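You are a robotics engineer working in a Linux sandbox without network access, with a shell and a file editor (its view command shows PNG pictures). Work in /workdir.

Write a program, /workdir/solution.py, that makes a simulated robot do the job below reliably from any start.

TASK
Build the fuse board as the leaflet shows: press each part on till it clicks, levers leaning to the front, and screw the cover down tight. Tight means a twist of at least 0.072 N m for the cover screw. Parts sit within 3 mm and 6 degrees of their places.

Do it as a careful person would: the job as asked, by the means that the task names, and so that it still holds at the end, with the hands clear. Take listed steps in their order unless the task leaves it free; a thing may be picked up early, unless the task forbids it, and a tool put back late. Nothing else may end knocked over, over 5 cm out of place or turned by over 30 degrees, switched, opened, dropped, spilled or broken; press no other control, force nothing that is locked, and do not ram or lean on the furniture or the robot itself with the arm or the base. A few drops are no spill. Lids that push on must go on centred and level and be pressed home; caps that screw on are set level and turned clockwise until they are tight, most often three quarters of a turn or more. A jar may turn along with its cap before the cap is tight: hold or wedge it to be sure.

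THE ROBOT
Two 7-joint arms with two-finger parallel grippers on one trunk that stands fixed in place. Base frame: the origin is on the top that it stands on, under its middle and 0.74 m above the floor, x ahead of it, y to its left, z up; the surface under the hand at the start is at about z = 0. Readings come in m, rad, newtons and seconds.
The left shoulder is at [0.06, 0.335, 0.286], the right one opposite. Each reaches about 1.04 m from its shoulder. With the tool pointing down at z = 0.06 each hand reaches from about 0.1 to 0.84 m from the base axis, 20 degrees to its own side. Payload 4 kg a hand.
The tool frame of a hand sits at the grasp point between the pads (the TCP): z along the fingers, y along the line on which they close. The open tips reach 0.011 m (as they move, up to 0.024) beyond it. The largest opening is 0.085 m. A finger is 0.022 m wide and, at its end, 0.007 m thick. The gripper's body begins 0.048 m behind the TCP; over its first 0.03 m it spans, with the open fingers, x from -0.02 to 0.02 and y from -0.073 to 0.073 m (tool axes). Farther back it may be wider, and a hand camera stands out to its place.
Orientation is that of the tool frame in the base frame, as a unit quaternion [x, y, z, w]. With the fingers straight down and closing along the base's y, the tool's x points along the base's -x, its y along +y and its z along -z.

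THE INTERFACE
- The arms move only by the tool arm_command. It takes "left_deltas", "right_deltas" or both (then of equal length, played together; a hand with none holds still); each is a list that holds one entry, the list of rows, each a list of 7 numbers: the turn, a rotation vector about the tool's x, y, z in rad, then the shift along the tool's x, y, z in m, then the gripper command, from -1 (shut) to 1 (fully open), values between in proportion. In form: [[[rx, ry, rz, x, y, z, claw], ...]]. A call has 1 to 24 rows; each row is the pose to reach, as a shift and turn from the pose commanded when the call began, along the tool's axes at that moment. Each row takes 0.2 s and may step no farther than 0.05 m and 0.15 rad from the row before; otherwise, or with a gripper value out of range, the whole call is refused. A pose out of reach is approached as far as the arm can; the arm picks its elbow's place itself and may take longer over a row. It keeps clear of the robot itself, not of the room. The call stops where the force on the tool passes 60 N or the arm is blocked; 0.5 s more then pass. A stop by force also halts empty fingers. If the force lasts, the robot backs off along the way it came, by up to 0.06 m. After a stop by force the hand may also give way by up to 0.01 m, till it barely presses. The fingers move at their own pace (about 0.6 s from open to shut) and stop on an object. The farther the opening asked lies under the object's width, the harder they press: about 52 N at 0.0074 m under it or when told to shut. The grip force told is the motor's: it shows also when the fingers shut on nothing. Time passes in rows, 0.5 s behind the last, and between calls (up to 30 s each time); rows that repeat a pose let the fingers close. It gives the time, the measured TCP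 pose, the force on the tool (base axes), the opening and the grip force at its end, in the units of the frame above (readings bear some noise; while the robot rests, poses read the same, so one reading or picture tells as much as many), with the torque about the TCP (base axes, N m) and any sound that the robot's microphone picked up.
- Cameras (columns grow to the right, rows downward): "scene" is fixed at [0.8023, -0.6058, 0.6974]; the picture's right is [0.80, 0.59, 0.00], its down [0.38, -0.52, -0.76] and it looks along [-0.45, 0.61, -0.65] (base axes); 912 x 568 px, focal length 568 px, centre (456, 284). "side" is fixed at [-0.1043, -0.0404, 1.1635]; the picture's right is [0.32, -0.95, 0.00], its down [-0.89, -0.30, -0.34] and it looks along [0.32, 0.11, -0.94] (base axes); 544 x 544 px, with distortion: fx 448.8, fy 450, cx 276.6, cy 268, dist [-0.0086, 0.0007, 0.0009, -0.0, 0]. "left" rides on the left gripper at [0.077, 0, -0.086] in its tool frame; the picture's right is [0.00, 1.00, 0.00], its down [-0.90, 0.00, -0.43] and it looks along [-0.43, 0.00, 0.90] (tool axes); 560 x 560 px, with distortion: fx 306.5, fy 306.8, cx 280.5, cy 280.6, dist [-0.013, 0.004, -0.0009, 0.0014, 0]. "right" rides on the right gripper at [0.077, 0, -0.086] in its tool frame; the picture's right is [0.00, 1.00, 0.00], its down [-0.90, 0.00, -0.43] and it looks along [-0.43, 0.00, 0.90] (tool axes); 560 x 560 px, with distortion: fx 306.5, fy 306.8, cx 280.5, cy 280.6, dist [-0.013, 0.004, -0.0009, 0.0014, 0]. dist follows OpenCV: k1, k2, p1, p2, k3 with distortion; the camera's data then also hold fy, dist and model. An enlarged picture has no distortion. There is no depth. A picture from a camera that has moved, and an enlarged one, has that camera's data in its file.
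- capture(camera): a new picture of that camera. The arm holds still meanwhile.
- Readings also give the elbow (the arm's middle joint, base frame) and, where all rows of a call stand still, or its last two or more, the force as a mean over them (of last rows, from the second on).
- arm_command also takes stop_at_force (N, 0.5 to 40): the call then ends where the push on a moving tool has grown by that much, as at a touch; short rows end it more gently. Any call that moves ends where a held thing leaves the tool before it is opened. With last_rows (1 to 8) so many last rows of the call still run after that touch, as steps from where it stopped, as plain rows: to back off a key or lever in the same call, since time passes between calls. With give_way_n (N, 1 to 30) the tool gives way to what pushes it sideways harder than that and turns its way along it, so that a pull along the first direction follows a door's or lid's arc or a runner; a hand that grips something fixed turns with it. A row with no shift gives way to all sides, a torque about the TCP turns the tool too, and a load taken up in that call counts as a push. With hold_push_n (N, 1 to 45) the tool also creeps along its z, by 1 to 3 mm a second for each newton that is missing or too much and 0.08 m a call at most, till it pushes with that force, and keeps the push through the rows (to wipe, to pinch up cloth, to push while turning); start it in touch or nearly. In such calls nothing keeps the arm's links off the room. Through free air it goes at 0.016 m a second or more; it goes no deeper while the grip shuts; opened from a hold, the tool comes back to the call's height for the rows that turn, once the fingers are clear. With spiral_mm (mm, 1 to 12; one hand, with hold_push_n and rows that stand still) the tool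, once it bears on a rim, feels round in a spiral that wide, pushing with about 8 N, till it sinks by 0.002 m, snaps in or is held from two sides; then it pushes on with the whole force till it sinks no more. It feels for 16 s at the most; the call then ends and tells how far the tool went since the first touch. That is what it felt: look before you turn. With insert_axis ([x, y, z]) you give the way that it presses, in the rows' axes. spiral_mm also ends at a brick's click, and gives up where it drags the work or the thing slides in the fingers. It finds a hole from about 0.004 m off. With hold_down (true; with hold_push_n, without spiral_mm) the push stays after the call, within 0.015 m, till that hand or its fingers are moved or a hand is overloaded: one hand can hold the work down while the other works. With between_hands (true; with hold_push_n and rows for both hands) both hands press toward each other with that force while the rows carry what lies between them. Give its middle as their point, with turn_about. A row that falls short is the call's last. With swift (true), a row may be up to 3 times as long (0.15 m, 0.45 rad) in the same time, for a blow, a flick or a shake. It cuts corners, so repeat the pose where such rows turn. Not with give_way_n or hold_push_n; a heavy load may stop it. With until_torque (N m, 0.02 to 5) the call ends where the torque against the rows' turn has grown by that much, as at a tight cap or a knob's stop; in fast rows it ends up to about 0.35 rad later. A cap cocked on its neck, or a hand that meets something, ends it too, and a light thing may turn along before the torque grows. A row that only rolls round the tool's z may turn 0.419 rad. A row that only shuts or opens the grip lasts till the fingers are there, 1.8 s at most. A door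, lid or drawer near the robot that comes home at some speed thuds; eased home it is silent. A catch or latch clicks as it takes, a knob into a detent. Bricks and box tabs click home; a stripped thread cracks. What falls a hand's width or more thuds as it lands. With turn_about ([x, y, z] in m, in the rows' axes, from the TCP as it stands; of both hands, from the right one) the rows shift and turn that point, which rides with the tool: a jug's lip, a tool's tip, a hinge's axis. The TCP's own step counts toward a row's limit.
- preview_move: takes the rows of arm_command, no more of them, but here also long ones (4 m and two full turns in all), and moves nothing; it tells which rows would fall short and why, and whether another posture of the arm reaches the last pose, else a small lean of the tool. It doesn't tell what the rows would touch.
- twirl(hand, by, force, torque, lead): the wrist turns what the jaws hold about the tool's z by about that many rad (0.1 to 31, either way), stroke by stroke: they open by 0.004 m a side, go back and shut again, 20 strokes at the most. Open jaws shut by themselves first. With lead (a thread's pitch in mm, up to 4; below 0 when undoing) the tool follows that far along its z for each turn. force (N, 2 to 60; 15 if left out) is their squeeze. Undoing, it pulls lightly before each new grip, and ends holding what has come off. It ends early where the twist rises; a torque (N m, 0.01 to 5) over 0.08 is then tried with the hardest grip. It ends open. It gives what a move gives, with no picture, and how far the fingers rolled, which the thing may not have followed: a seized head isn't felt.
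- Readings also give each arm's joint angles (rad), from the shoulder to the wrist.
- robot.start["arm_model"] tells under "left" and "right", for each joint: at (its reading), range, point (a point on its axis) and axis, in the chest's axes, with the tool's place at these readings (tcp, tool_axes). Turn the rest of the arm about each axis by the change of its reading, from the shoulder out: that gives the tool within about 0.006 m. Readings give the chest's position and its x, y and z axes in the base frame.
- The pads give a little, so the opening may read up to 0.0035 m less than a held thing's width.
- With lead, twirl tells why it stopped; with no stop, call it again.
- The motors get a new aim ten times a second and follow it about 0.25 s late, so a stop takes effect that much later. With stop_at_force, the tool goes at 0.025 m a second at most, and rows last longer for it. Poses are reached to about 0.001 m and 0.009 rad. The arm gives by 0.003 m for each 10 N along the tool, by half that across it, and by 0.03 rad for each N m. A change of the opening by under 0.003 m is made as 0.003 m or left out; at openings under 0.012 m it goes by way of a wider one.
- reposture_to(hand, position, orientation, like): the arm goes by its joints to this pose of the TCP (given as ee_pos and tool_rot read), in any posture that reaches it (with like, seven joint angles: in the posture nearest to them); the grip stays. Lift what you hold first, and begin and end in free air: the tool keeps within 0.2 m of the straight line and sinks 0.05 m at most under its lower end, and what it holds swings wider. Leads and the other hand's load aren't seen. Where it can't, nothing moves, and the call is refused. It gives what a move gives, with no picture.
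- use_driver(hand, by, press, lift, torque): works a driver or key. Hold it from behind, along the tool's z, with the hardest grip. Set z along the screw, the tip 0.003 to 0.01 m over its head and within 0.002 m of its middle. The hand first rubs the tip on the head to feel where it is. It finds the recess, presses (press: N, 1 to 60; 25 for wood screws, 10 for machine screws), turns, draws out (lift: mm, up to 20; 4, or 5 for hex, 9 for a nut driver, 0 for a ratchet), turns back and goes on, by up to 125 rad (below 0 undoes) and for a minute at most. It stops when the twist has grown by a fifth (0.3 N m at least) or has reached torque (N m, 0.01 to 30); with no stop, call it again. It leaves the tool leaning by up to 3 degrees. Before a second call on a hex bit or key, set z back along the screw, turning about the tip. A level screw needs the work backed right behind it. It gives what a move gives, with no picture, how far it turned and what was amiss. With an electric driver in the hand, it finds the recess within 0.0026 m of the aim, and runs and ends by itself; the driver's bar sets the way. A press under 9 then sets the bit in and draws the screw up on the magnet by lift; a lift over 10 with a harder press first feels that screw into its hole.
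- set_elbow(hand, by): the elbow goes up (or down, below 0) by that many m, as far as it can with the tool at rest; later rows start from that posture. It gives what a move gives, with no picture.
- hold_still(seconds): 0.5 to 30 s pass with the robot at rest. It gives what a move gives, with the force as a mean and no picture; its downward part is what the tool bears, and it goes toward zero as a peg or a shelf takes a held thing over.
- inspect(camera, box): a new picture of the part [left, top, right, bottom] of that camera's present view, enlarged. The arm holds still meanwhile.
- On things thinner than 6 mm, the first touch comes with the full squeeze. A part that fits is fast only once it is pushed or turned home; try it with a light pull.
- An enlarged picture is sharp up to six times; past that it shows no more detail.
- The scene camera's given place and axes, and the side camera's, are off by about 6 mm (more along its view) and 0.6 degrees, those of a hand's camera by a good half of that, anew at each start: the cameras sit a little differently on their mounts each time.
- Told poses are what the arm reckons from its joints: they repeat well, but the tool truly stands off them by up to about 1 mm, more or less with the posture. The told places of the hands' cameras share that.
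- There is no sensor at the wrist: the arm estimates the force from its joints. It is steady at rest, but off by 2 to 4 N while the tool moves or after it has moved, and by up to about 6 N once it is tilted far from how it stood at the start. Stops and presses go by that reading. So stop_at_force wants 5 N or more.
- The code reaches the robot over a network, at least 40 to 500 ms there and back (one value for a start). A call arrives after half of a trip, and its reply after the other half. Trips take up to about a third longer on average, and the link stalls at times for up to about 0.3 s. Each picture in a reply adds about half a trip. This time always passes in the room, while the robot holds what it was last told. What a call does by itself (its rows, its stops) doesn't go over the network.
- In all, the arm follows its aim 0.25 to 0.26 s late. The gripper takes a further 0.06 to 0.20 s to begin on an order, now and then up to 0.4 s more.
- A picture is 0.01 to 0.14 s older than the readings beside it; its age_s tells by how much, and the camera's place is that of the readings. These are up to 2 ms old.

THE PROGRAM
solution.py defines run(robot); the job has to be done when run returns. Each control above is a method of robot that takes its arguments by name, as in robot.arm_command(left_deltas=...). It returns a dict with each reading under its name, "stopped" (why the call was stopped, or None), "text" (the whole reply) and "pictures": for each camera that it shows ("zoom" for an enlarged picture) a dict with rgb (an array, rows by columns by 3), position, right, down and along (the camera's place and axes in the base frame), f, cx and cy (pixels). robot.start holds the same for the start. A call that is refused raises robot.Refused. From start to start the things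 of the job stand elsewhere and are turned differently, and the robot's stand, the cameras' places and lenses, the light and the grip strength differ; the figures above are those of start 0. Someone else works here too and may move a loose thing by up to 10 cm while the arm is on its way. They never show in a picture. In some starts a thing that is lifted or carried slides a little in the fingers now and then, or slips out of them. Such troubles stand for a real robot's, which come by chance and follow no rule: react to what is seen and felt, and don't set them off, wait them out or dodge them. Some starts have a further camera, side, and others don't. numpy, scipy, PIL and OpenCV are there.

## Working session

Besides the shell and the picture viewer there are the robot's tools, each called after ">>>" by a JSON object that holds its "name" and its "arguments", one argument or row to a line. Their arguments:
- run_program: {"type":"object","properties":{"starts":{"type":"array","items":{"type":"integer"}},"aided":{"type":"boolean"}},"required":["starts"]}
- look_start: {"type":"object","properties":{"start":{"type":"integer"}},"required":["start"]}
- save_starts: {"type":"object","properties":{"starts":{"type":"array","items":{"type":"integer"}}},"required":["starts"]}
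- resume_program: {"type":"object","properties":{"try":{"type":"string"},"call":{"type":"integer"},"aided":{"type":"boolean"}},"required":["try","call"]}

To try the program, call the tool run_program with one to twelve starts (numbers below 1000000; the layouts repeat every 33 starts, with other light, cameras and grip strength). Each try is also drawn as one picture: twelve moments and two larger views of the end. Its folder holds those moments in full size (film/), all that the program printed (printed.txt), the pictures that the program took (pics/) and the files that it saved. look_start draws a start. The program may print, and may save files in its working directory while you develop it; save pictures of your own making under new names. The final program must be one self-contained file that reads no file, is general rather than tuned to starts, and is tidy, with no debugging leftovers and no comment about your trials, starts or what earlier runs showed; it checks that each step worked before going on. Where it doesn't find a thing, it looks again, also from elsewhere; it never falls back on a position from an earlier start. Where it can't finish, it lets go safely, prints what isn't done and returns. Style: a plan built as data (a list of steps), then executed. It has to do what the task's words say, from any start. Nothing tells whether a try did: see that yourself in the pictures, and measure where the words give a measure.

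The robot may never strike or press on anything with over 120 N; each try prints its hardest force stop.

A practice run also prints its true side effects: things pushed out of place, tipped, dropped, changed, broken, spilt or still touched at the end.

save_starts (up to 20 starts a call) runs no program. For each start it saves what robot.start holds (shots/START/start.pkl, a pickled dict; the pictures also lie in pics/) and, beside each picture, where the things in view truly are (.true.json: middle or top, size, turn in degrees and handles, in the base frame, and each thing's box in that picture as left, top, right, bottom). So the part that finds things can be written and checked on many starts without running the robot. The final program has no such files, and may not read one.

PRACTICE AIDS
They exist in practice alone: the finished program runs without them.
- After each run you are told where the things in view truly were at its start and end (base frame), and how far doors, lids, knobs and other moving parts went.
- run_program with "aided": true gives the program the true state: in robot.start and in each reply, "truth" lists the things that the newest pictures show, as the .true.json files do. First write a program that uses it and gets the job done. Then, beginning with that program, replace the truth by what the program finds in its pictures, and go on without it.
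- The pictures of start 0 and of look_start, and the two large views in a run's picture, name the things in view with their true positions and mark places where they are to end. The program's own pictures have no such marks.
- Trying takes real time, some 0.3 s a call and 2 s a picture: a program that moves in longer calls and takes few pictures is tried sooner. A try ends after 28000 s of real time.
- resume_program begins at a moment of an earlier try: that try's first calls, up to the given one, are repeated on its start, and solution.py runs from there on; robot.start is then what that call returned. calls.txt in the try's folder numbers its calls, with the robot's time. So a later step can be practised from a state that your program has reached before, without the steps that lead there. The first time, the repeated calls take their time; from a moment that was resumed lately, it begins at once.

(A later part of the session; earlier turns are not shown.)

```bash
cd /workdir && sed -n '/STEP 2/,$p' runs/072_start458/trace.txt | cut -c1-230 | head -120
```

```text
[96 239s] ## STEP 2 press on the blue bar
[97 243s]   l mv 11  [558.7 390.9 428.6] F [-0.2 -1.1 -1.1] op 15.6 g 0.1 q [-0.3  0.2 -0.2  1.4  0.1  1.2  0.4]
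[98 244s]   l mv 5  [622.6 448.2 536.3] F [-0.6 -1.5 -1. ] op 15.6 g 0.0
[99 249s]   r mv 15  [462.4  -0.2 215. ] F [0.3 0.7 1.2] op 44.9 g 0.0 q [ 0.5  0.9 -1.   1.4  1.1  1.7 -0.5]
[100 252s]   r mv 12  [ 551.6 -134.6  285.2] F [ 0.   0.9 -0.2] op 44.9 g 0.0 q [-0.1  0.9 -1.4  1.1  1.   1.8  1.4]
[101 254s]   r mv 10  [622.6 -98.8  86.6] F [ 0.6  1.7 -0.4] op 44.9 g 0.1 q [-0.1  1.3 -1.3  1.1  1.2  1.5  1.6]
[101 254s]   approach 0.7s ('right', 25, 0.0, 0)
[102 254s]   look right 25
[102 254s]   find 0.3s blue bar:0.74@[596.  -83.6   8. ]
[103 256s]   r mv 1  [620.2 -98.4  86.7] F [ 0.8  0.9 -1. ] op 44.9 g 0.0
[104 259s]   r mv 16 {'stop_at_force': 9} [620.1 -96.5  26.4] F [0.7 0.6 1.1] op 44.9 g 0.0
[105 261s]   r mv 2  [620.  -96.4  26.2] F [0.7 0.6 1.1] op 0.0 g 41.0
[106 262s]   r mv 2  [620.  -96.4  27.4] F [0.  0.7 0.1] op 45.3 g 0.2
[107 263s]   r mv 3  [621.  -97.4  86.8] F [-0.2  1.4  0.3] op 45.3 g 0.1
[108 267s]   r mv 12  [ 563.6 -110.7  208. ] F [ 0.8  0.7 -0.3] op 45.3 g 0.1 q [-0.2  0.9 -1.3  1.4  0.9  1.4  0.1]
[109 268s]   r mv 6  [ 540.9 -115.   259.5] F [0.  0.2 0.7] op 45.3 g 0.0
[110 268s]   look right 26
[110 268s]   find 0.3s blue bar:0.53@[550.5 -56.1   8. ]
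[111 272s]   r mv 11  [521.6 -91.5 212.9] F [ 0.9 -0.9  0.3] op 45.3 g 0.0 q [-0.3  0.6 -1.   1.7  0.5  0.8 -1.7]
[112 274s]   r mv 10  [507.7 -70.7 173.2] F [0.6 1.3 1.5] op 45.3 g 0.0 q [ 0.2  0.4 -0.4  2.   0.2  0.3 -2.7]
[113 274s]   look right 27
[113 274s]   find 0.6s blue bar:0.60@[549.7 -55.4   8. ]
[113 274s] ##   the fingers shut to 0 mm at the blue bar
[114 276s]   l mv 2  [622.4 448.1 535.9] F [-0.2 -1.  -1.8] op 15.6 g 0.2
[115 277s]   r mv 2  [507.8 -70.7 173. ] F [0.6 1.3 1.5] op 45.3 g 0.0
[115 277s]   approach 0.2s None
[116 284s]   r mv 12  [ 513.4 -115.5  191.5] F [ 0.9  0.9 -0.7] op 45.3 g 0.1 q [-0.   0.5 -0.7  1.7  0.6  0.9 -1.5]
[117 287s]   r mv 10  [494.3 -87.2 259. ] F [ 0.5  0.4 -0.4] op 45.3 g 0.1 q [-0.1  0.6 -1.1  1.5  0.6  1.2 -0.5]
[118 287s]   look right 28
[118 287s]   find 0.3s blue bar:0.76@[549.9 -56.3   8. ]
[119 291s]   r mv 11  [519.3 -45.2 172. ] F [ 0.9 -1.1 -0.4] op 45.3 g 0.0 q [ 0.2  0.9 -1.1  1.3  1.   1.5  0.6]
[120 293s]   r mv 7  [534.5 -11.9 173.9] F [ 0.8 -0.5 -0.2] op 45.3 g 0.1 q [ 0.4  1.  -1.1  1.2  1.2  1.7  1.2]
[121 293s]   look right 29
[121 293s]   find 0.6s blue bar:0.58@[549.9 -55.6   8. ]
[121 293s] ##   no way to take the blue bar is found
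[122 294s]   l mv 2  [622.3 448.1 535.8] F [ 0.3 -1.1 -1.5] op 15.6 g 0.0
[123 295s]   r mv 2  [534.6 -12.1 174.2] F [ 0.7 -0.6 -0.1] op 45.3 g 0.1
[123 295s]   approach 0.2s None
[124 302s]   r mv 11  [473.4 -78.  208.1] F [ 0.3  1.4 -0.6] op 45.3 g 0.1 q [ 0.1  0.8 -1.1  1.4  0.8  1.5  0. ]
[125 304s]   r mv 7  [494.9 -88.1 259.8] F [0.1 0.9 0.4] op 45.3 g 0.0 q [-0.1  0.6 -1.1  1.5  0.6  1.2 -0.5]
[126 304s]   look right 30
[126 304s]   find 0.3s blue bar:0.76@[550.5 -56.3   8. ]
[127 308s]   r mv 11  [530.3 -91.6 205.2] F [-1.1  1.2  0.5] op 45.3 g 0.1 q [-0.2  0.7 -0.8  1.4  0.2  1.1 -1.4]
[128 310s]   r mv 7  [551.  -95.3 176. ] F [-0.8  0.3  1.8] op 45.3 g 0.1 q [-0.2  0.7 -0.7  1.6 -0.   0.8 -1.8]
[129 310s]   look right 31
[129 310s]   find 0.6s blue bar:0.71@[549.9 -55.6   8. ]
[129 310s] ##   no way to take the blue bar is found
[130 312s]   l mv 2  [622.4 448.  535.9] F [ 0.1 -0.9 -1.6] op 15.6 g 0.0
[131 313s]   r mv 2  [550.8 -95.2 175.9] F [-0.8  0.3  1.8] op 45.3 g 0.0
[131 313s]   route 1.4s NONE
[132 318s]   r mv 11  [ 611.3 -394.2  480.7] F [0.4 0.6 1.1] op 45.3 g 0.0 q [-0.6  0.4 -0.8  1.1  0.4  1.4 -0.6]
[133 319s]   r mv 3  [ 623.5 -447.8  535.8] F [-0.2  1.1  0.7] op 45.3 g 0.1
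[134 322s]   r reposture_to 0  [ 622.8 -447.9  535.2] F [1.  0.8 1.6] op 45.3 g 0.1 q [-0.2  0.3 -0.   1.   0.   1.3 -0. ]
[134 322s]   route 1.1s NONE
[134 322s]   route 1.7s NONE
[134 322s]   route 1.4s NONE
[134 322s]   approach 6.1s None
[135 332s]   r mv 11  [ 505.5 -118.5  283.6] F [ 0.5 -0.4  0.2] op 45.3 g 0.0 q [ 0.3  0.4 -0.3  1.5  0.1  1.1 -0.1]
[136 334s]   r mv 2  [493.9 -87.5 259.2] F [0.8 0.4 1. ] op 45.3 g 0.2
[137 334s]   look right 32
[137 334s]   find 0.3s blue bar:0.78@[550.  -56.4   8. ]
[138 337s]   r mv 11  [502.9 -71.3 215.2] F [1.  1.1 1.7] op 45.3 g 0.1 q [ 0.4  0.5 -0.5  1.6  0.6  1.   0.8]
[139 340s]   r mv 11  [511.4 -56.9 175.5] F [ 0.2 -0.4  1.6] op 45.3 g 0.0 q [ 0.3  0.5 -0.6  1.8  1.   0.8  1.6]
[140 340s]   look right 33
[140 340s]   find 0.5s blue bar:0.73@[549.6 -55.7   8. ]
[140 340s] ##   no way to take the blue bar is found
[141 342s]   l mv 2  [622.4 448.  535.9] F [-1.1 -1.3 -1. ] op 15.6 g 0.0
[142 343s]   r mv 2  [511.4 -56.8 175.6] F [ 0.2 -0.4  1.6] op 45.3 g 0.1
[142 343s]   approach 0.2s None
[143 349s]   r mv 11  [502.4 -73.  219.7] F [ 0.3  0.9 -0.7] op 45.3 g 0.1 q [ 0.4  0.5 -0.5  1.6  0.5  1.   0.7]
[144 352s]   r mv 11  [493.2 -88.  258.8] F [ 1.8  0.2 -0.7] op 45.3 g 0.0 q [ 0.3  0.4 -0.3  1.5  0.1  1.1 -0.1]
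[145 352s]   look right 34
[145 352s]   find 0.3s blue bar:0.75@[549.8 -56.8   8. ]
[146 356s]   r mv 12  [505.2 -44.4 180.2] F [ 1.6 -0.3  0.7] op 45.3 g 0.0 q [ 0.6  0.7 -0.4  1.5  0.8  1.2  0.7]
[147 357s]   r mv 2  [506.5 -41.8 174.3] F [ 0.5 -1.2  1.3] op 45.3 g 0.1
[148 357s]   look right 35
[148 357s]   find 0.6s blue bar:0.57@[550. -56.   8.]
[148 357s] ##   no way to take the blue bar is found
[149 358s]   l mv 2  [622.4 448.  535.9] F [-0.9 -1.6 -0.8] op 15.6 g 0.0
[150 360s]   r mv 2  [506.6 -41.9 174.3] F [ 0.5 -1.2  1.3] op 45.3 g 0.1
[150 360s]   approach 0.2s None
[151 366s]   r mv 12  [495.  -84.2 252.5] F [ 0.4  1.1 -0.4] op 45.3 g 0.0 q [ 0.3  0.4 -0.3  1.5  0.2  1.1 -0. ]
[152 368s]   r mv 2  [493.8 -87.3 259.1] F [0.4 0.8 0.6] op 45.3 g 0.0
[153 368s]   look right 36
[153 368s]   find 0.3s blue bar:0.76@[549.4 -56.1   8. ]
[154 371s]   r mv 11  [496.4 -65.4 213.4] F [1.  0.7 0.4] op 45.3 g 0.1 q [ 0.4  0.4 -0.1  1.7 -0.3  0.8 -1.1]
[155 374s]   r mv 11  [524.  -84.2 181.9] F [-0.8  2.7  2. ] op 45.3 g 0.1 q [ 0.5  0.4  0.2  1.9 -0.7  0.6 -2. ]
[156 376s]   r mv 4  [534.9 -99.8 173.9] F [0.1 1.7 0.8] op 45.3 g 0.2
[157 376s]   look right 37
[157 376s]   find 0.6s blue bar:0.54@[549.3 -54.9   8. ]
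[157 376s] ##   no way to take the blue bar is found
[158 377s]   l mv 2  [622.4 448.  535.9] F [-1.  -1.5 -0.7] op 15.6 g 0.0
[159 378s]   r mv 2  [534.8 -99.7 173.7] F [0.  1.7 0.8] op 45.3 g 0.0
[159 378s]   approach 0.2s None
[160 385s]   r mv 11  [502.6 -64.7 205. ] F [ 0.5  1.5 -0.3] op 45.3 g 0.0 q [ 0.4  0.4 -0.   1.7 -0.4  0.7 -1.4]
[161 387s]   r mv 11  [491.7 -76.6 244.8] F [ 0.5  1.1 -0.3] op 45.3 g 0.0 q [ 0.3  0.4 -0.2  1.6  0.   1.  -0.4]
[162 389s]   r mv 4  [493.5 -87.4 259. ] F [0.8 1.8 0. ] op 45.3 g 0.1
[163 389s]   look right 38
[163 389s]   find 0.3s blue bar:0.78@[549.8 -56.3   8. ]
[164 392s]   r mv 7  [513.2  -8.  168.5] F [1.6 0.6 0.4] op 45.3 g 0.0 q [ 0.8  0.9 -0.2  1.   0.5  1.6  0. ]
[165 392s]   look right 39
[165 392s]   find 0.6s blue bar:0.75@[550.1 -56.2   8. ]
[165 392s] ##   no way to take the blue bar is found
[166 394s]   l mv 2  [622.3 448.1 535.9] F [-1.5 -1.4 -1.3] op 15.6 g 0.0
[167 395s]   r mv 2  [513.2  -8.1 168.6] F [1.6 0.7 0.2] op 45.3 g 0.0
[167 395s]   approach 0.2s None
[168 400s]   r mv 7  [494.  -88.3 259.7] F [0.8 1.4 0.2] op 45.3 g 0.1 q [ 0.3  0.4 -0.3  1.5  0.1  1.1 -0.1]
[169 400s]   look right 40
[169 400s]   find 0.3s blue bar:0.75@[550.4 -56.9   8. ]
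[170 404s]   r mv 12  [545.7 -97.5 209.6] F [1.  2.6 0.7] op 45.3 g 0.0 q [ 0.3  0.7 -0.   1.2 -0.2  1.3 -1.2]
[171 407s]   r mv 11  [ 587.1 -104.9  168.9] F [-0.9  2.2  0.8] op 45.3 g 0.0 q [ 0.2  0.7  0.1  1.4 -0.7  1.2 -2. ]
[172 407s]   look right 41
[172 407s]   find 0.7s blue bar:0.72@[549.8 -56.3   8. ]
[172 407s] ##   no way to take the blue bar is found
[173 408s]   l mv 2  [622.4 448.  535.9] F [-1.2 -1.5 -1.5] op 15.6 g 0.0
[174 410s]   r mv 2  [ 586.9 -104.6  168.6] F [-0.9  2.2  0.8] op 45.3 g 0.0
[174 410s]   approach 0.2s None
[175 416s]   r mv 11  [537.9 -96.2 216.1] F [ 0.8  0.6 -0.6] op 45.3 g 0.1 q [ 0.3  0.7 -0.1  1.3 -0.2  1.3 -1. ]
[176 418s]   r mv 11  [493.6 -88.4 260.2] F [1.6 1.7 0.2] op 45.3 g 0.1 q [ 0.3  0.4 -0.3  1.5  0.1  1.1 -0.1]
[177 418s]   look right 42
```

```bash
cd /workdir && cat tools/replay.py && sed -n '/STEP 3/,$p' runs/072_start459/trace.txt | cut -c1-250 | head -170
```

```text
from dev import *
TN={'green bar':'green terminal bar','blue bar':'blue terminal bar','isolator':'main isolator','blank':'blank module','cover':'fuse board cover','screwdriver':'green screwdriver'}
_F={}
def restore(f,S):
    for t in f.planner.things:
        t.pose,t.loose,s,*m=S['things'].get(t.name) or S['things'].get({'first screw':'left screw','second screw':'right screw'}.get(t.name),(None,t.loose,None))
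        if m: t.nest=(f.things['screw holder'],shift(-.022 if 'first' in t.name else .022,0,.006)) if m[0] else None
        t.seen=s and Sighting(s[0],t.pose,t.templates[s[1]],s[2])
    for a,(m,load,grip,claw,P,q,op) in zip(f.arms,S['arms']):
        a.mount[:]=m;a.claw=claw;a.load=load and f.things[{'left screw':'first screw','right screw':'second screw'}.get(load,load)];a.grip=grip and Grip(**grip);a.pose=P;a.q=q;a.opening=op
    f.planner.bench=S['bench'];f.planner.fixtures[2:]=[(Shape([('',v)]),T) for v,T in S['fix']]
def fitter(run):
    if run not in _F:
        st=pickle.load(open(f'/workdir/runs/{run}/start.pkl','rb'))
        _F[run]=Fitter(type('R',(),dict(start=st)),make_things())
    return _F[run]
def state(run,k):
    f=fitter(run);restore(f,pickle.load(open(f'/workdir/runs/{run}/state{k}.pkl','rb')));return f
def at(run,n):
    f=fitter(run);D=pickle.load(open(f'/workdir/runs/{run}/views/{n:03d}.pkl','rb'));restore(f,D['state'])
    arm=f.arms[D['side']=='right'];pic=dict(D['pic'],rgb=cv2.imdecode(D['pic']['rgb'],1))
    robot=[b for a in f.arms for b in a.bodies()]+[(s,np.eye(4)) for s in mast_shapes()]
    return f,arm,View(pic,arm.pose@arm.camera,arm.mount,robot),D['truth']
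def nviews(run): return len(glob.glob(f'/workdir/runs/{run}/views/*.pkl'))
def tru(T,name): 
    t=T.get(TN.get(name,name));return t and np.array(t['centre'])
def runs(p): return sorted((d.split('/')[-1] for d in glob.glob(f'/workdir/runs/{p}*')),key=lambda d:(d.split('_')[0],int(d.split('start')[1])))
import json
def pview(f,run,n,side=None):
    """A view from the pictures of a final run."""
    p=[q for q in glob.glob(f'/workdir/runs/{run}/pics/*.png') if int(q.split('/')[-1].split('_')[0])==n][0]; j=json.load(open(p[:-3]+'json'))
    j['rgb']=np.ascontiguousarray(cv2.imread(p)[:,:,::-1]); arm=f.arms[(side or p.split('_')[-1][:-4])=='right']
    R=Rotation.from_matrix(np.column_stack([j['right'],j['down'],j['along']])).as_matrix(); T=pose(j['position'],R)
    return View(j,T,arm.mount,[(gripper_shape(40),T@inv(arm.camera))])
[141 327s] ## STEP 3 press on the isolator
[142 330s]   l mv 11  [474.2 393.5 213. ] F [ 0.1  0.5 -0.9] op 84.9 g 0.1 q [-0.3  0.6  0.2  1.5 -0.5  1.4 -1.4]
[143 333s]   l mv 11  [586.5 441.  383. ] F [0.2 0.6 0.3] op 84.9 g 0.1 q [-0.2  0.4  0.1  1.2 -0.2  1.3 -0.5]
[144 335s]   l mv 7  [622.1 448.8 536.6] F [1.2 0.1 0.1] op 84.9 g 0.0 q [-0.2  0.2  0.   1.   0.   1.3  0. ]
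[145 338s]   r mv 11  [398.4  42.4 108.8] F [-0.8  0.2 -0.5] op 60.5 g 0.1 q [ 0.4  0.9 -0.4  1.4 -0.2  1.1 -0.3]
[146 341s]   r mv 11  [468.5 -73.1  86.9] F [ 0.6  1.3 -0.2] op 60.5 g 0.0 q [-0.1  0.9 -0.3  1.7 -0.7  0.9 -0.8]
[147 342s]   r mv 2  [474.9 -84.8  84.4] F [ 0.8  0.1 -1.2] op 60.5 g 0.1
[147 342s]   approach 0.4s ('right', 45, 0.81, 45)
[148 342s]   look right 32
[148 342s]   find 0.7s isolator:0.84@[465.3 -49.7  17.8]
[149 344s]   r mv 1  [474.6 -81.5  85.3] F [ 1.8 -0.4 -1. ] op 60.5 g 0.1
[150 348s]   r mv 16 {'stop_at_force': 9} [473.7 -82.   25.2] F [-0.1  1.2 -0.7] op 60.5 g 0.1
[151 350s]   r mv 2  [473.7 -82.1  24.9] F [-0.2  0.3  0.9] op 45.0 g 46.3
[152 351s]   r mv 5  [473.6 -82.4  84.5] F [ 0.6  0.1 -1.7] op 0.9 g 2.6 stopped in row 5 (right hand): the held thing left the tool; the commanded pose is now the measured one
[152 351s] ##   the isolator wasn't lifted: stopped in row 5 (right hand): the held thing left the tool; the commanded pose is now the measured one
[153 352s]   l mv 2  [622.1 449.1 535.8] F [1.2 0.  0. ] op 84.9 g 0.1
[154 353s]   r mv 2  [473.6 -82.4  84.5] F [ 0.6 -0.4 -1.4] op 0.0 g 31.2
[155 355s]   r mv 2  [473.6 -82.4  84.4] F [ 0.6 -0.4 -1.3] op 84.9 g 0.0
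[156 358s]   r mv 12  [424.4 -81.5 228. ] F [-0.7 -0.2 -1.9] op 84.9 g 0.0 q [ 0.3  0.4 -0.3  1.7 -0.1  1.1 -0.4]
[157 359s]   r mv 5  [409.7 -82.2 275.3] F [ 0.6  1.2 -0.5] op 84.9 g 0.1
[158 359s]   look right 33
[158 359s]   find 0.6s isolator:0.94@[466.3 -53.1  17.8]
[159 363s]   r mv 11  [466.8  -4.8 198.6] F [-0.5  0.6 -1.2] op 84.9 g 0.1 q [ 0.7  0.9 -0.4  1.   0.6  1.7  0.5]
[160 363s]   look right 34
[160 363s]   find 1.3s isolator:0.80@[466.1 -52.6  17.8]
[161 368s]   r mv 11  [473.7 -86.1  85.1] F [ 0.2 -0.3 -0.9] op 60.1 g 0.1 q [-0.5  1.2 -1.1  1.8  0.3  0.7  1.5]
[161 368s]   approach 0.3s ('right', 45, 0.81, 45)
[162 368s]   look right 35
[162 368s]   find 0.6s isolator:0.51@[ 437.5 -105.2   17.8]
[162 368s]   route 0.7s NONE
[162 368s]   route 0.7s NONE
[163 373s]   r mv 12  [467.   -3.7 199.6] F [ 1.1  2.2 -0.9] op 60.1 g 0.1 q [ 0.7  0.9 -0.4  1.   0.6  1.7  0.5]
[164 376s]   r mv 12  [ 585.4 -337.5  451.5] F [ 1.7  0.9 -1.1] op 60.1 g 0.1 q [-0.1  0.2 -0.2  1.2  0.2  1.3  0.2]
[165 378s]   r mv 5  [ 622.1 -447.6  535.7] F [ 0.   1.1 -1.6] op 60.1 g 0.0
[166 382s]   r mv 11  [ 401.2 -163.7  297.6] F [ 0.4 -0.2 -1.4] op 60.1 g 0.0 q [ 0.1  0.1 -0.4  1.8  0.   1.1 -0. ]
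[167 383s]   r mv 2  [ 382.  -137.7  276. ] F [ 1.8  0.  -1.5] op 60.1 g 0.1
[168 383s]   look right 36
[168 383s]   find 0.6s isolator:0.95@[ 438.2 -105.2   17.8]
[169 387s]   r mv 11  [437.6 -57.  198.2] F [ 0.6  0.  -0.7] op 60.1 g 0.0 q [ 0.6  0.8 -0.5  1.3  0.6  1.6  0.4]
[170 387s]   look right 37
[170 387s]   find 1.5s isolator:0.80@[ 438.1 -104.7   17.8]
[170 387s] ##   the isolator is not as it was
[171 389s]   l mv 2  [622.1 449.  535.7] F [ 1.  -0.4  0.5] op 84.9 g 0.2
[172 390s]   r mv 2  [437.6 -57.  198.2] F [ 0.7  0.1 -0.5] op 60.1 g 0.2
[173 394s]   r mv 11  [392.8 -98.9 105. ] F [ 0.  -0.3 -2.3] op 60.1 g 0.0 q [ 0.1  0.8 -0.4  1.6 -0.1  1.2 -0.2]
[174 398s]   r mv 12  [ 449.3 -135.5   84.9] F [ 0.3  0.5 -1.5] op 60.1 g 0.1 q [-0.2  0.8 -0.3  1.8 -0.7  0.9 -0.7]
[174 398s]   approach 0.4s ('right', 45, 0.81, 45)
[175 398s]   look right 38
[175 398s]   find 0.5s isolator:0.81@[ 437.8 -104.1   17.8]
[176 400s]   r mv 1  [ 447.9 -135.5   84.7] F [ 0.8 -0.8 -0.1] op 60.1 g 0.0
[177 403s]   r mv 15 {'stop_at_force': 9} [ 449.  -136.7   24.7] F [ 2.   0.4 -0.6] op 60.1 g 0.1
[178 405s]   r mv 2  [ 448.8 -136.9   24.7] F [ 1.4  0.7 -0.2] op 45.0 g 46.6
[179 406s]   r mv 5  [ 448.9 -136.5   85.1] F [-0.5  0.2 -2.8] op 45.0 g 46.3
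[180 406s]   look right 39
[180 406s]   in hand 0.1s isolator support 0.81 [0.6 0.6 0.3] [ 0.3  0.1 -0. ]
[181 410s]   r mv 12  [431.1 -50.4 130.6] F [ 2.   1.5 -4.2] op 45.0 g 47.1 q [ 1.1  0.9  0.5  1.2  0.1  1.5 -2.3]
[182 411s]   r mv 2  [427.9 -44.  134.8] F [ 0.4  0.8 -3.8] op 45.0 g 46.3
[183 411s]   look right 40
[183 411s]   in hand 0.1s isolator support 0.85 [0.4 0.5 0.2] [ 0.4 -0.8  0.1]
[184 412s]   r mv 1  [430.4 -44.1 135.8] F [-0.6  1.3 -1.9] op 45.0 g 47.1
[185 416s]   r mv 14 {'stop_at_force': 9} [429.4 -43.6  80.5] F [ 0.3 -0.1 -3.9] op 45.0 g 46.7
[186 417s]   r mv 7 {'stop_at_force': 5} [430.4 -42.7  80.4] F [-0.5  1.  -1.1] op 45.0 g 46.2 stopped in row 3 (right hand): the force on the tool changed by as much as was asked; the commanded pose now lies on the row's line, as far along as the to
[187 418s]   r mv 3  [428.  -43.9 135.2] F [ 0.7  1.1 -4.3] op 45.0 g 46.2
[187 418s] ##   something is under the isolator
[188 419s]   l mv 2  [622.1 449.  535.7] F [ 0.7 -0.5  0.5] op 84.9 g 0.0
[189 420s]   r mv 2  [428.2 -44.1 134.9] F [ 0.6  1.2 -4.4] op 45.0 g 46.4
[190 423s]   r mv 5  [426.6 -45.4 135.1] F [ 1.7  1.3 -3.4] op 45.0 g 46.2
[191 423s]   look right 41
[191 423s]   in hand 0.0s isolator support 0.83 [ 3.2  0.4 -2.1] [ 0.4 -2.9 -0. ]
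[192 424s]   r mv 1  [426.8 -45.2 139.7] F [ 3.   1.1 -4.3] op 45.0 g 46.2
[193 428s]   r mv 14 {'stop_at_force': 9} [426.7 -45.6  84.9] F [ 0.4  0.2 -4.3] op 45.0 g 46.0
[194 430s]   r mv 8 {'stop_at_force': 5} [427.1 -45.5  80.1] F [ 1.5  0.2 -2.9] op 45.0 g 46.0 stopped in row 8 (right hand): the force on the tool changed by as much as was asked; the commanded pose now lies on the row's line, as far along as the to
[195 431s]   r mv 2  [427.1 -45.6  80.1] F [ 1.3 -0.1 -3. ] op 60.1 g 0.1
[196 432s]   r mv 4  [426.6 -45.7 140.2] F [ 0.7  1.6 -2.1] op 60.1 g 0.0
[197 432s]   look right 42
[197 432s]   find 0.5s isolator:0.76@[430.  -49.6  41. ]
[198 435s]   r mv 7  [430.3 -49.8 134.9] F [-0.9  0.2 -0.4] op 60.1 g 0.1 q [ 0.7  0.6  0.2  1.7 -0.1  0.9 -1.6]
[198 435s]   approach 0.1s ('right', 45, 0.0, 0)
[199 435s]   look right 43
[199 435s]   find 0.5s isolator:0.67@[429.9 -50.1  41. ]
[200 437s]   r mv 1  [429.8 -50.5 133.8] F [ 1.9 -0.4 -1.8] op 60.1 g 0.0
[201 440s]   r mv 15 {'stop_at_force': 9} [429.1 -49.7  74.7] F [-0.5 -0.7 -0.4] op 60.1 g 0.1
[202 442s]   r mv 2  [429.1 -49.8  74.8] F [-0.8 -1.9  0.2] op 45.0 g 46.4
[203 444s]   r mv 5  [429.5 -49.6 135. ] F [-0.4  0.9 -2.8] op 45.0 g 46.7
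[204 444s]   look right 44
[204 444s]   in hand 0.3s isolator support 0.75 [-1.2  0.4  0.2] [ 0.2 -0.4  0.1]
[205 448s]   r mv 15  [330.6  69.6 202.9] F [ 1.9  1.2 -2.6] op 45.0 g 46.4 q [ 0.8  0.5 -0.2  1.5  0.1  1.1 -0.6]
[206 451s]   r mv 12  [256.1 157.2 175.6] F [0.9 1.2 0.1] op 33.5 g 2.0 q [ 0.9  0.7 -0.5  1.4  0.3  1.1  0.1] heard: thud stopped in row 12 (right hand): the held thing left the tool; the commanded pose is now the measured one
[206 451s] ##   the right arm was stopped: stopped in row 12 (right hand): the held thing left the tool; the commanded pose is now the measured one
[207 452s]   l mv 2  [622.1 449.  535.7] F [ 0.6 -0.6  0.5] op 84.9 g 0.1
[208 453s]   r mv 2  [256.1 157.1 175.5] F [0.8 1.1 0. ] op 0.0 g 37.5
[209 455s]   r mv 2  [256.2 157.1 175.4] F [0.9 1.1 0. ] op 85.3 g 0.1
[210 458s]   r mv 10  [ 447.9 -159.9  364.5] F [ 2.   3.4 -0.6] op 85.3 g 0.1 q [ 0.3  0.  -0.2  1.7  0.1  1.1  0.1]
[211 461s]   r mv 10  [ 622.9 -449.1  535.2] F [ 1.8  0.8 -2.4] op 85.3 g 0.1 q [-0.1  0.3  0.2  1.  -0.1  1.3  0. ]
[212 464s]   l mv 11  [355.7 198.3 283.6] F [0.5 0.7 0.2] op 84.9 g 0.0 q [ 0.2  0.3 -0.2  1.6 -0.   1.5 -0.4]
[213 465s]   l mv 3  [308.  154.  237.5] F [0.  0.8 0.6] op 84.9 g 0.0
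[214 465s]   look left 45
[215 468s]   l mv 11  [574.6 403.3 491.3] F [ 0.8 -0.2 -0.4] op 84.9 g 0.0 q [-0.1  0.2 -0.   1.1  0.   1.4 -0.1]
[216 469s]   l mv 3  [622.7 447.7 535.6] F [ 0.8 -0.8 -0.3] op 84.9 g 0.1
[217 472s]   r mv 11  [551.8 -93.3 366. ] F [ 1.2 -0.5 -1.7] op 85.3 g 0.1 q [ 0.5  0.4 -0.2  1.2  0.3  1.3  0.5]
[218 476s]   r mv 11  [311.7 113.9 264.3] F [0.8 1.1 0.1] op 85.3 g 0.1 q [ 1.   0.5 -0.5  1.4  0.7  1.3  1. ]
[219 478s]   r mv 5  [202.5 152.4 237.4] F [ 1.1 -0.4 -2. ] op 85.3 g 0.1
[220 478s]   look right 46
[221 481s]   r mv 11  [478.3   2.6 327.4] F [ 1.   0.2 -2.1] op 85.3 g 0.1 q [ 0.7  0.4 -0.3  1.3  0.4  1.3  0.7]
[222 484s]   r mv 11  [ 627.7 -306.   466.2] F [ 0.6 -0.2 -1.5] op 85.3 g 0.0 q [0.1 0.3 0.  1.1 0.1 1.3 0.2]
[223 486s]   r mv 5  [ 623.2 -448.3  535.8] F [ 0.4  0.2 -1.7] op 85.3 g 0.0
[224 489s]   l mv 10  [374.9 201.7 305.6] F [0.5 0.6 0.5] op 84.9 g 0.0 q [ 0.2  0.3 -0.3  1.6  0.1  1.5 -0.2]
[225 490s]   l mv 4  [300.7 127.2 237.1] F [-0.7 -0.7  1.2] op 84.9 g 0.1
[226 490s]   look left 47
[226 490s] ## sits isolator False
[227 496s]   l mv 11  [309.3 168.  262.7] F [ 0.  -0.1  0.3] op 84.9 g 0.1 q [ 0.1  0.2 -0.6  1.8  0.1  1.3  1.2]
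[228 498s]   l mv 7  [311.  190.1 275.1] F [0.8 0.3 0.2] op 84.9 g 0.1 q [-0.2  0.1 -0.6  1.9 -0.1  1.2  2.2]
[229 498s]   look left 48
[229 498s]   find 0.4s isolator:NONE
[230 500s]   l mv 4  [255.2 282.6 276. ] F [ 0.  -0.2  0.9] op 84.9 g 0.1
[231 500s]   look left 49
[231 500s]   find 0.3s isolator:NONE
[232 503s]   l mv 7  [264.9  49.9 275.9] F [-0.9  0.9  1.7] op 84.9 g 0.0 q [ 0.1  0.3 -0.9  1.7  0.1  1.3  2.1]
[233 503s]   look left 50
[233 503s]   find 0.3s isolator:NONE
[234 507s]   l mv 11  [317.1  77.7 269.9] F [ 0.3 -1.4  1.1] op 84.9 g 0.1 q [ 0.3  0.3 -0.5  1.7  0.1  1.3  0.9]
[235 510s]   l mv 11  [364.  114.2 266.7] F [-1.4 -0.7  1.2] op 84.9 g 0.0 q [ 0.4  0.3 -0.2  1.7  0.   1.3 -0.3]
[236 512s]   l mv 11  [407.1 158.1 269.2] F [-0.6 -0.7  0.6] op 84.9 g 0.1 q [ 0.5  0.3  0.1  1.6  0.   1.3 -1.6]
[237 515s]   l mv 9  [432.2 194.6 275.9] F [-0.2 -0.4  0.8] op 84.9 g 0.0 q [ 0.6  0.3  0.3  1.6  0.   1.4 -2.4]
[238 515s]   look left 51
[238 515s]   find 0.3s isolator:NONE
[239 518s]   l mv 12  [381.7 130.5 276. ] F [0.8 0.8 1.7] op 84.9 g 0.0 q [ 0.6  0.2 -0.   1.8  0.2  1.1 -1.3]
[240 521s]   l mv 10  [344.2  81.8 275.6] F [0.3 0.6 0.6] op 84.9 g 0.1 q [ 0.6  0.1 -0.2  1.9  0.1  1.  -0.3]
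[241 521s]   look left 52
[241 521s]   find 0.3s isolator:NONE
[242 525s]   l mv 11  [578.2 392.1 496.1] F [-0.4 -0.6  0.4] op 84.9 g 0.1 q [ 0.1  0.1  0.2  1.2 -0.   1.2  0.1]
[243 527s]   l mv 3  [622.3 448.  535.8] F [ 0.6  0.1 -0.6] op 84.9 g 0.1
[244 530s]   r mv 10  [ 355.2 -155.7  416.6] F [ 0.2  0.2 -0.2] op 85.3 g 0.1 q [ 0.2 -0.2 -0.2  1.8 -0.1  1.2  0.4]
[245 533s]   r mv 10  [ 87.  134.4 299.1] F [ 1.   0.6 -0.9] op 85.3 g 0.0 q [ 0.9  0.4 -0.8  1.6  0.3  1.2  0.1]
[246 534s]   r mv 3  [ 31.4 194.6 274.6] F [ 0.   0.2 -1. ] op 85.3 g 0.0
[247 534s]   look right 53
[247 534s]   find 0.3s isolator:NONE
[248 538s]   r mv 10  [300.5 -98.9 395. ] F [ 1.  -0.3  1.3] op 85.3 g 0.0 q [ 0.3 -0.2 -0.4  1.8 -0.1  1.2  0.4]
[249 541s]   r mv 10  [ 567.7 -388.7  509.7] F [ 1.1  0.9 -2.6] op 85.3 g 0.0 q [-0.1  0.1  0.1  1.3 -0.1  1.2  0.2]
[250 542s]   r mv 3  [ 622.4 -447.9  535.5] F [ 2.8  0.2 -1.3] op 85.3 g 0.0
[251 546s]   l mv 11  [261.8 239.1 377.5] F [1.3 0.1 1. ] op 84.9 g 0.1 q [ 0.3 -0.5  0.1  2.  -0.2  1.3  1. ]
[252 548s]   l mv 8  [ 32.6 106.6 274.6] F [0.8 0.8 0.9] op 84.9 g 0.1 q [ 0.6 -0.4 -0.7  2.2 -0.4  1.2  1. ]
[253 548s]   look left 54
[253 548s]   find 0.3s isolator:NONE
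[254 551s]   l mv 11  [159.3 142.5 282. ] F [-1.  -0.9  1. ] op 84.9 g 0.1 q [ 0.  -0.3 -0.7  2.1 -0.3  1.3  0.1]
[255 555s]   l mv 11  [245.  239.6 282.2] F [-0.8 -0.7  1.1] op 84.9 g 0.1 q [-0.5 -0.3 -0.7  2.1 -0.2  1.3 -0.8]
[256 558s]   l mv 11  [267.  370.2 277.2] F [ 0.5 -0.6  1. ] op 84.9 g 0.0 q [-1.  -0.2 -0.7  2.1 -0.1  1.3 -1.8]
[257 559s]   l mv 5  [255.1 417.7 276.1] F [ 0.2 -0.7 -0.1] op 84.9 g 0.0
[258 559s]   look left 55
[258 559s]   find 0.4s isolator:NONE
[259 563s]   l mv 12  [492.6 462.2 429. ] F [0.2 0.5 0.4] op 84.9 g 0.0 q [-1.   0.2 -0.8  1.4  0.1  1.3 -1. ]
[260 566s]   l mv 9  [622.5 448.8 536.9] F [0.5 0.7 0.2] op 84.9 g 0.0 q [-0.7  0.4 -1.   1.   0.5  1.4 -0.3]
[261 569s]   l reposture_to 0  [622.2 447.5 535.7] F [-0.1 -0.9  1.1] op 84.9 g 0.0 q [-0.2  0.2 -0.   1.   0.   1.3 -0. ]
[262 572s]   r mv 11  [ 525.4 -250.1  407.6] F [ 1.4 -0.2  0.1] op 85.3 g 0.1 q [ 0.   0.2 -0.1  1.4 -0.   1.3  1.1]
[263 575s]   r mv 11  [ 337.9 -153.3  306.1] F [-1.   2.5 -1.3] op 85.3 g 0.0 q [ 0.1  0.1 -0.4  1.8 -0.   1.3  2.1]
[264 577s]   r mv 5  [ 263.8 -149.8  275.8] F [-0.4  0.6  0.1] op 85.3 g 0.1
[265 577s]   look right 56
[265 577s]   find 0.3s isolator:NONE
[266 581s]   r mv 11  [ 463.9 -202.5  367. ] F [0.2 1.8 0.4] op 85.3 g 0.1 q [ 0.   0.1 -0.2  1.5 -0.   1.3  1.5]
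[267 584s]   r mv 11  [ 599.1 -369.5  486.2] F [ 2.3  1.3 -0.7] op 85.3 g 0.0 q [-0.1  0.2  0.   1.2 -0.   1.3  0.4]
[268 586s]   r mv 5  [ 622.3 -448.   536.3] F [ 2.1 -0.4  0. ] op 85.3 g 0.0
[269 589s]   l mv 11  [335.5 449.6 275.6] F [ 1.3 -0.2  1.3] op 84.9 g 0.0 q [-0.4 -0.1  0.1  2.  -0.1  1.   0.5]
[270 589s]   look left 57
[270 589s]   find 0.3s isolator:NONE
[271 592s]   l mv 11  [624.3 447.6 534.7] F [1.4 0.  0.8] op 84.9 g 0.1 q [-0.2  0.3  0.   1.   0.   1.3  0. ]
[272 595s]   r mv 11  [ 366.5 -203.9  297.2] F [ 0.4  0.4 -1.3] op 85.3 g 0.0 q [ 0.2 -0.  -0.2  1.9 -0.   1.1  0.1]
[273 596s]   r mv 2  [ 344.8 -183.2  275.2] F [ 1.2 -0.1 -1. ] op 85.3 g 0.0
[274 596s]   look right 58
[274 596s]   find 0.3s isolator:NONE
[275 600s]   r mv 11  [ 599.3 -426.5  513.5] F [ 2.4  2.6 -1.4] op 85.3 g 0.0 q [-0.1  0.2  0.1  1.1 -0.1  1.3  0.1]
```

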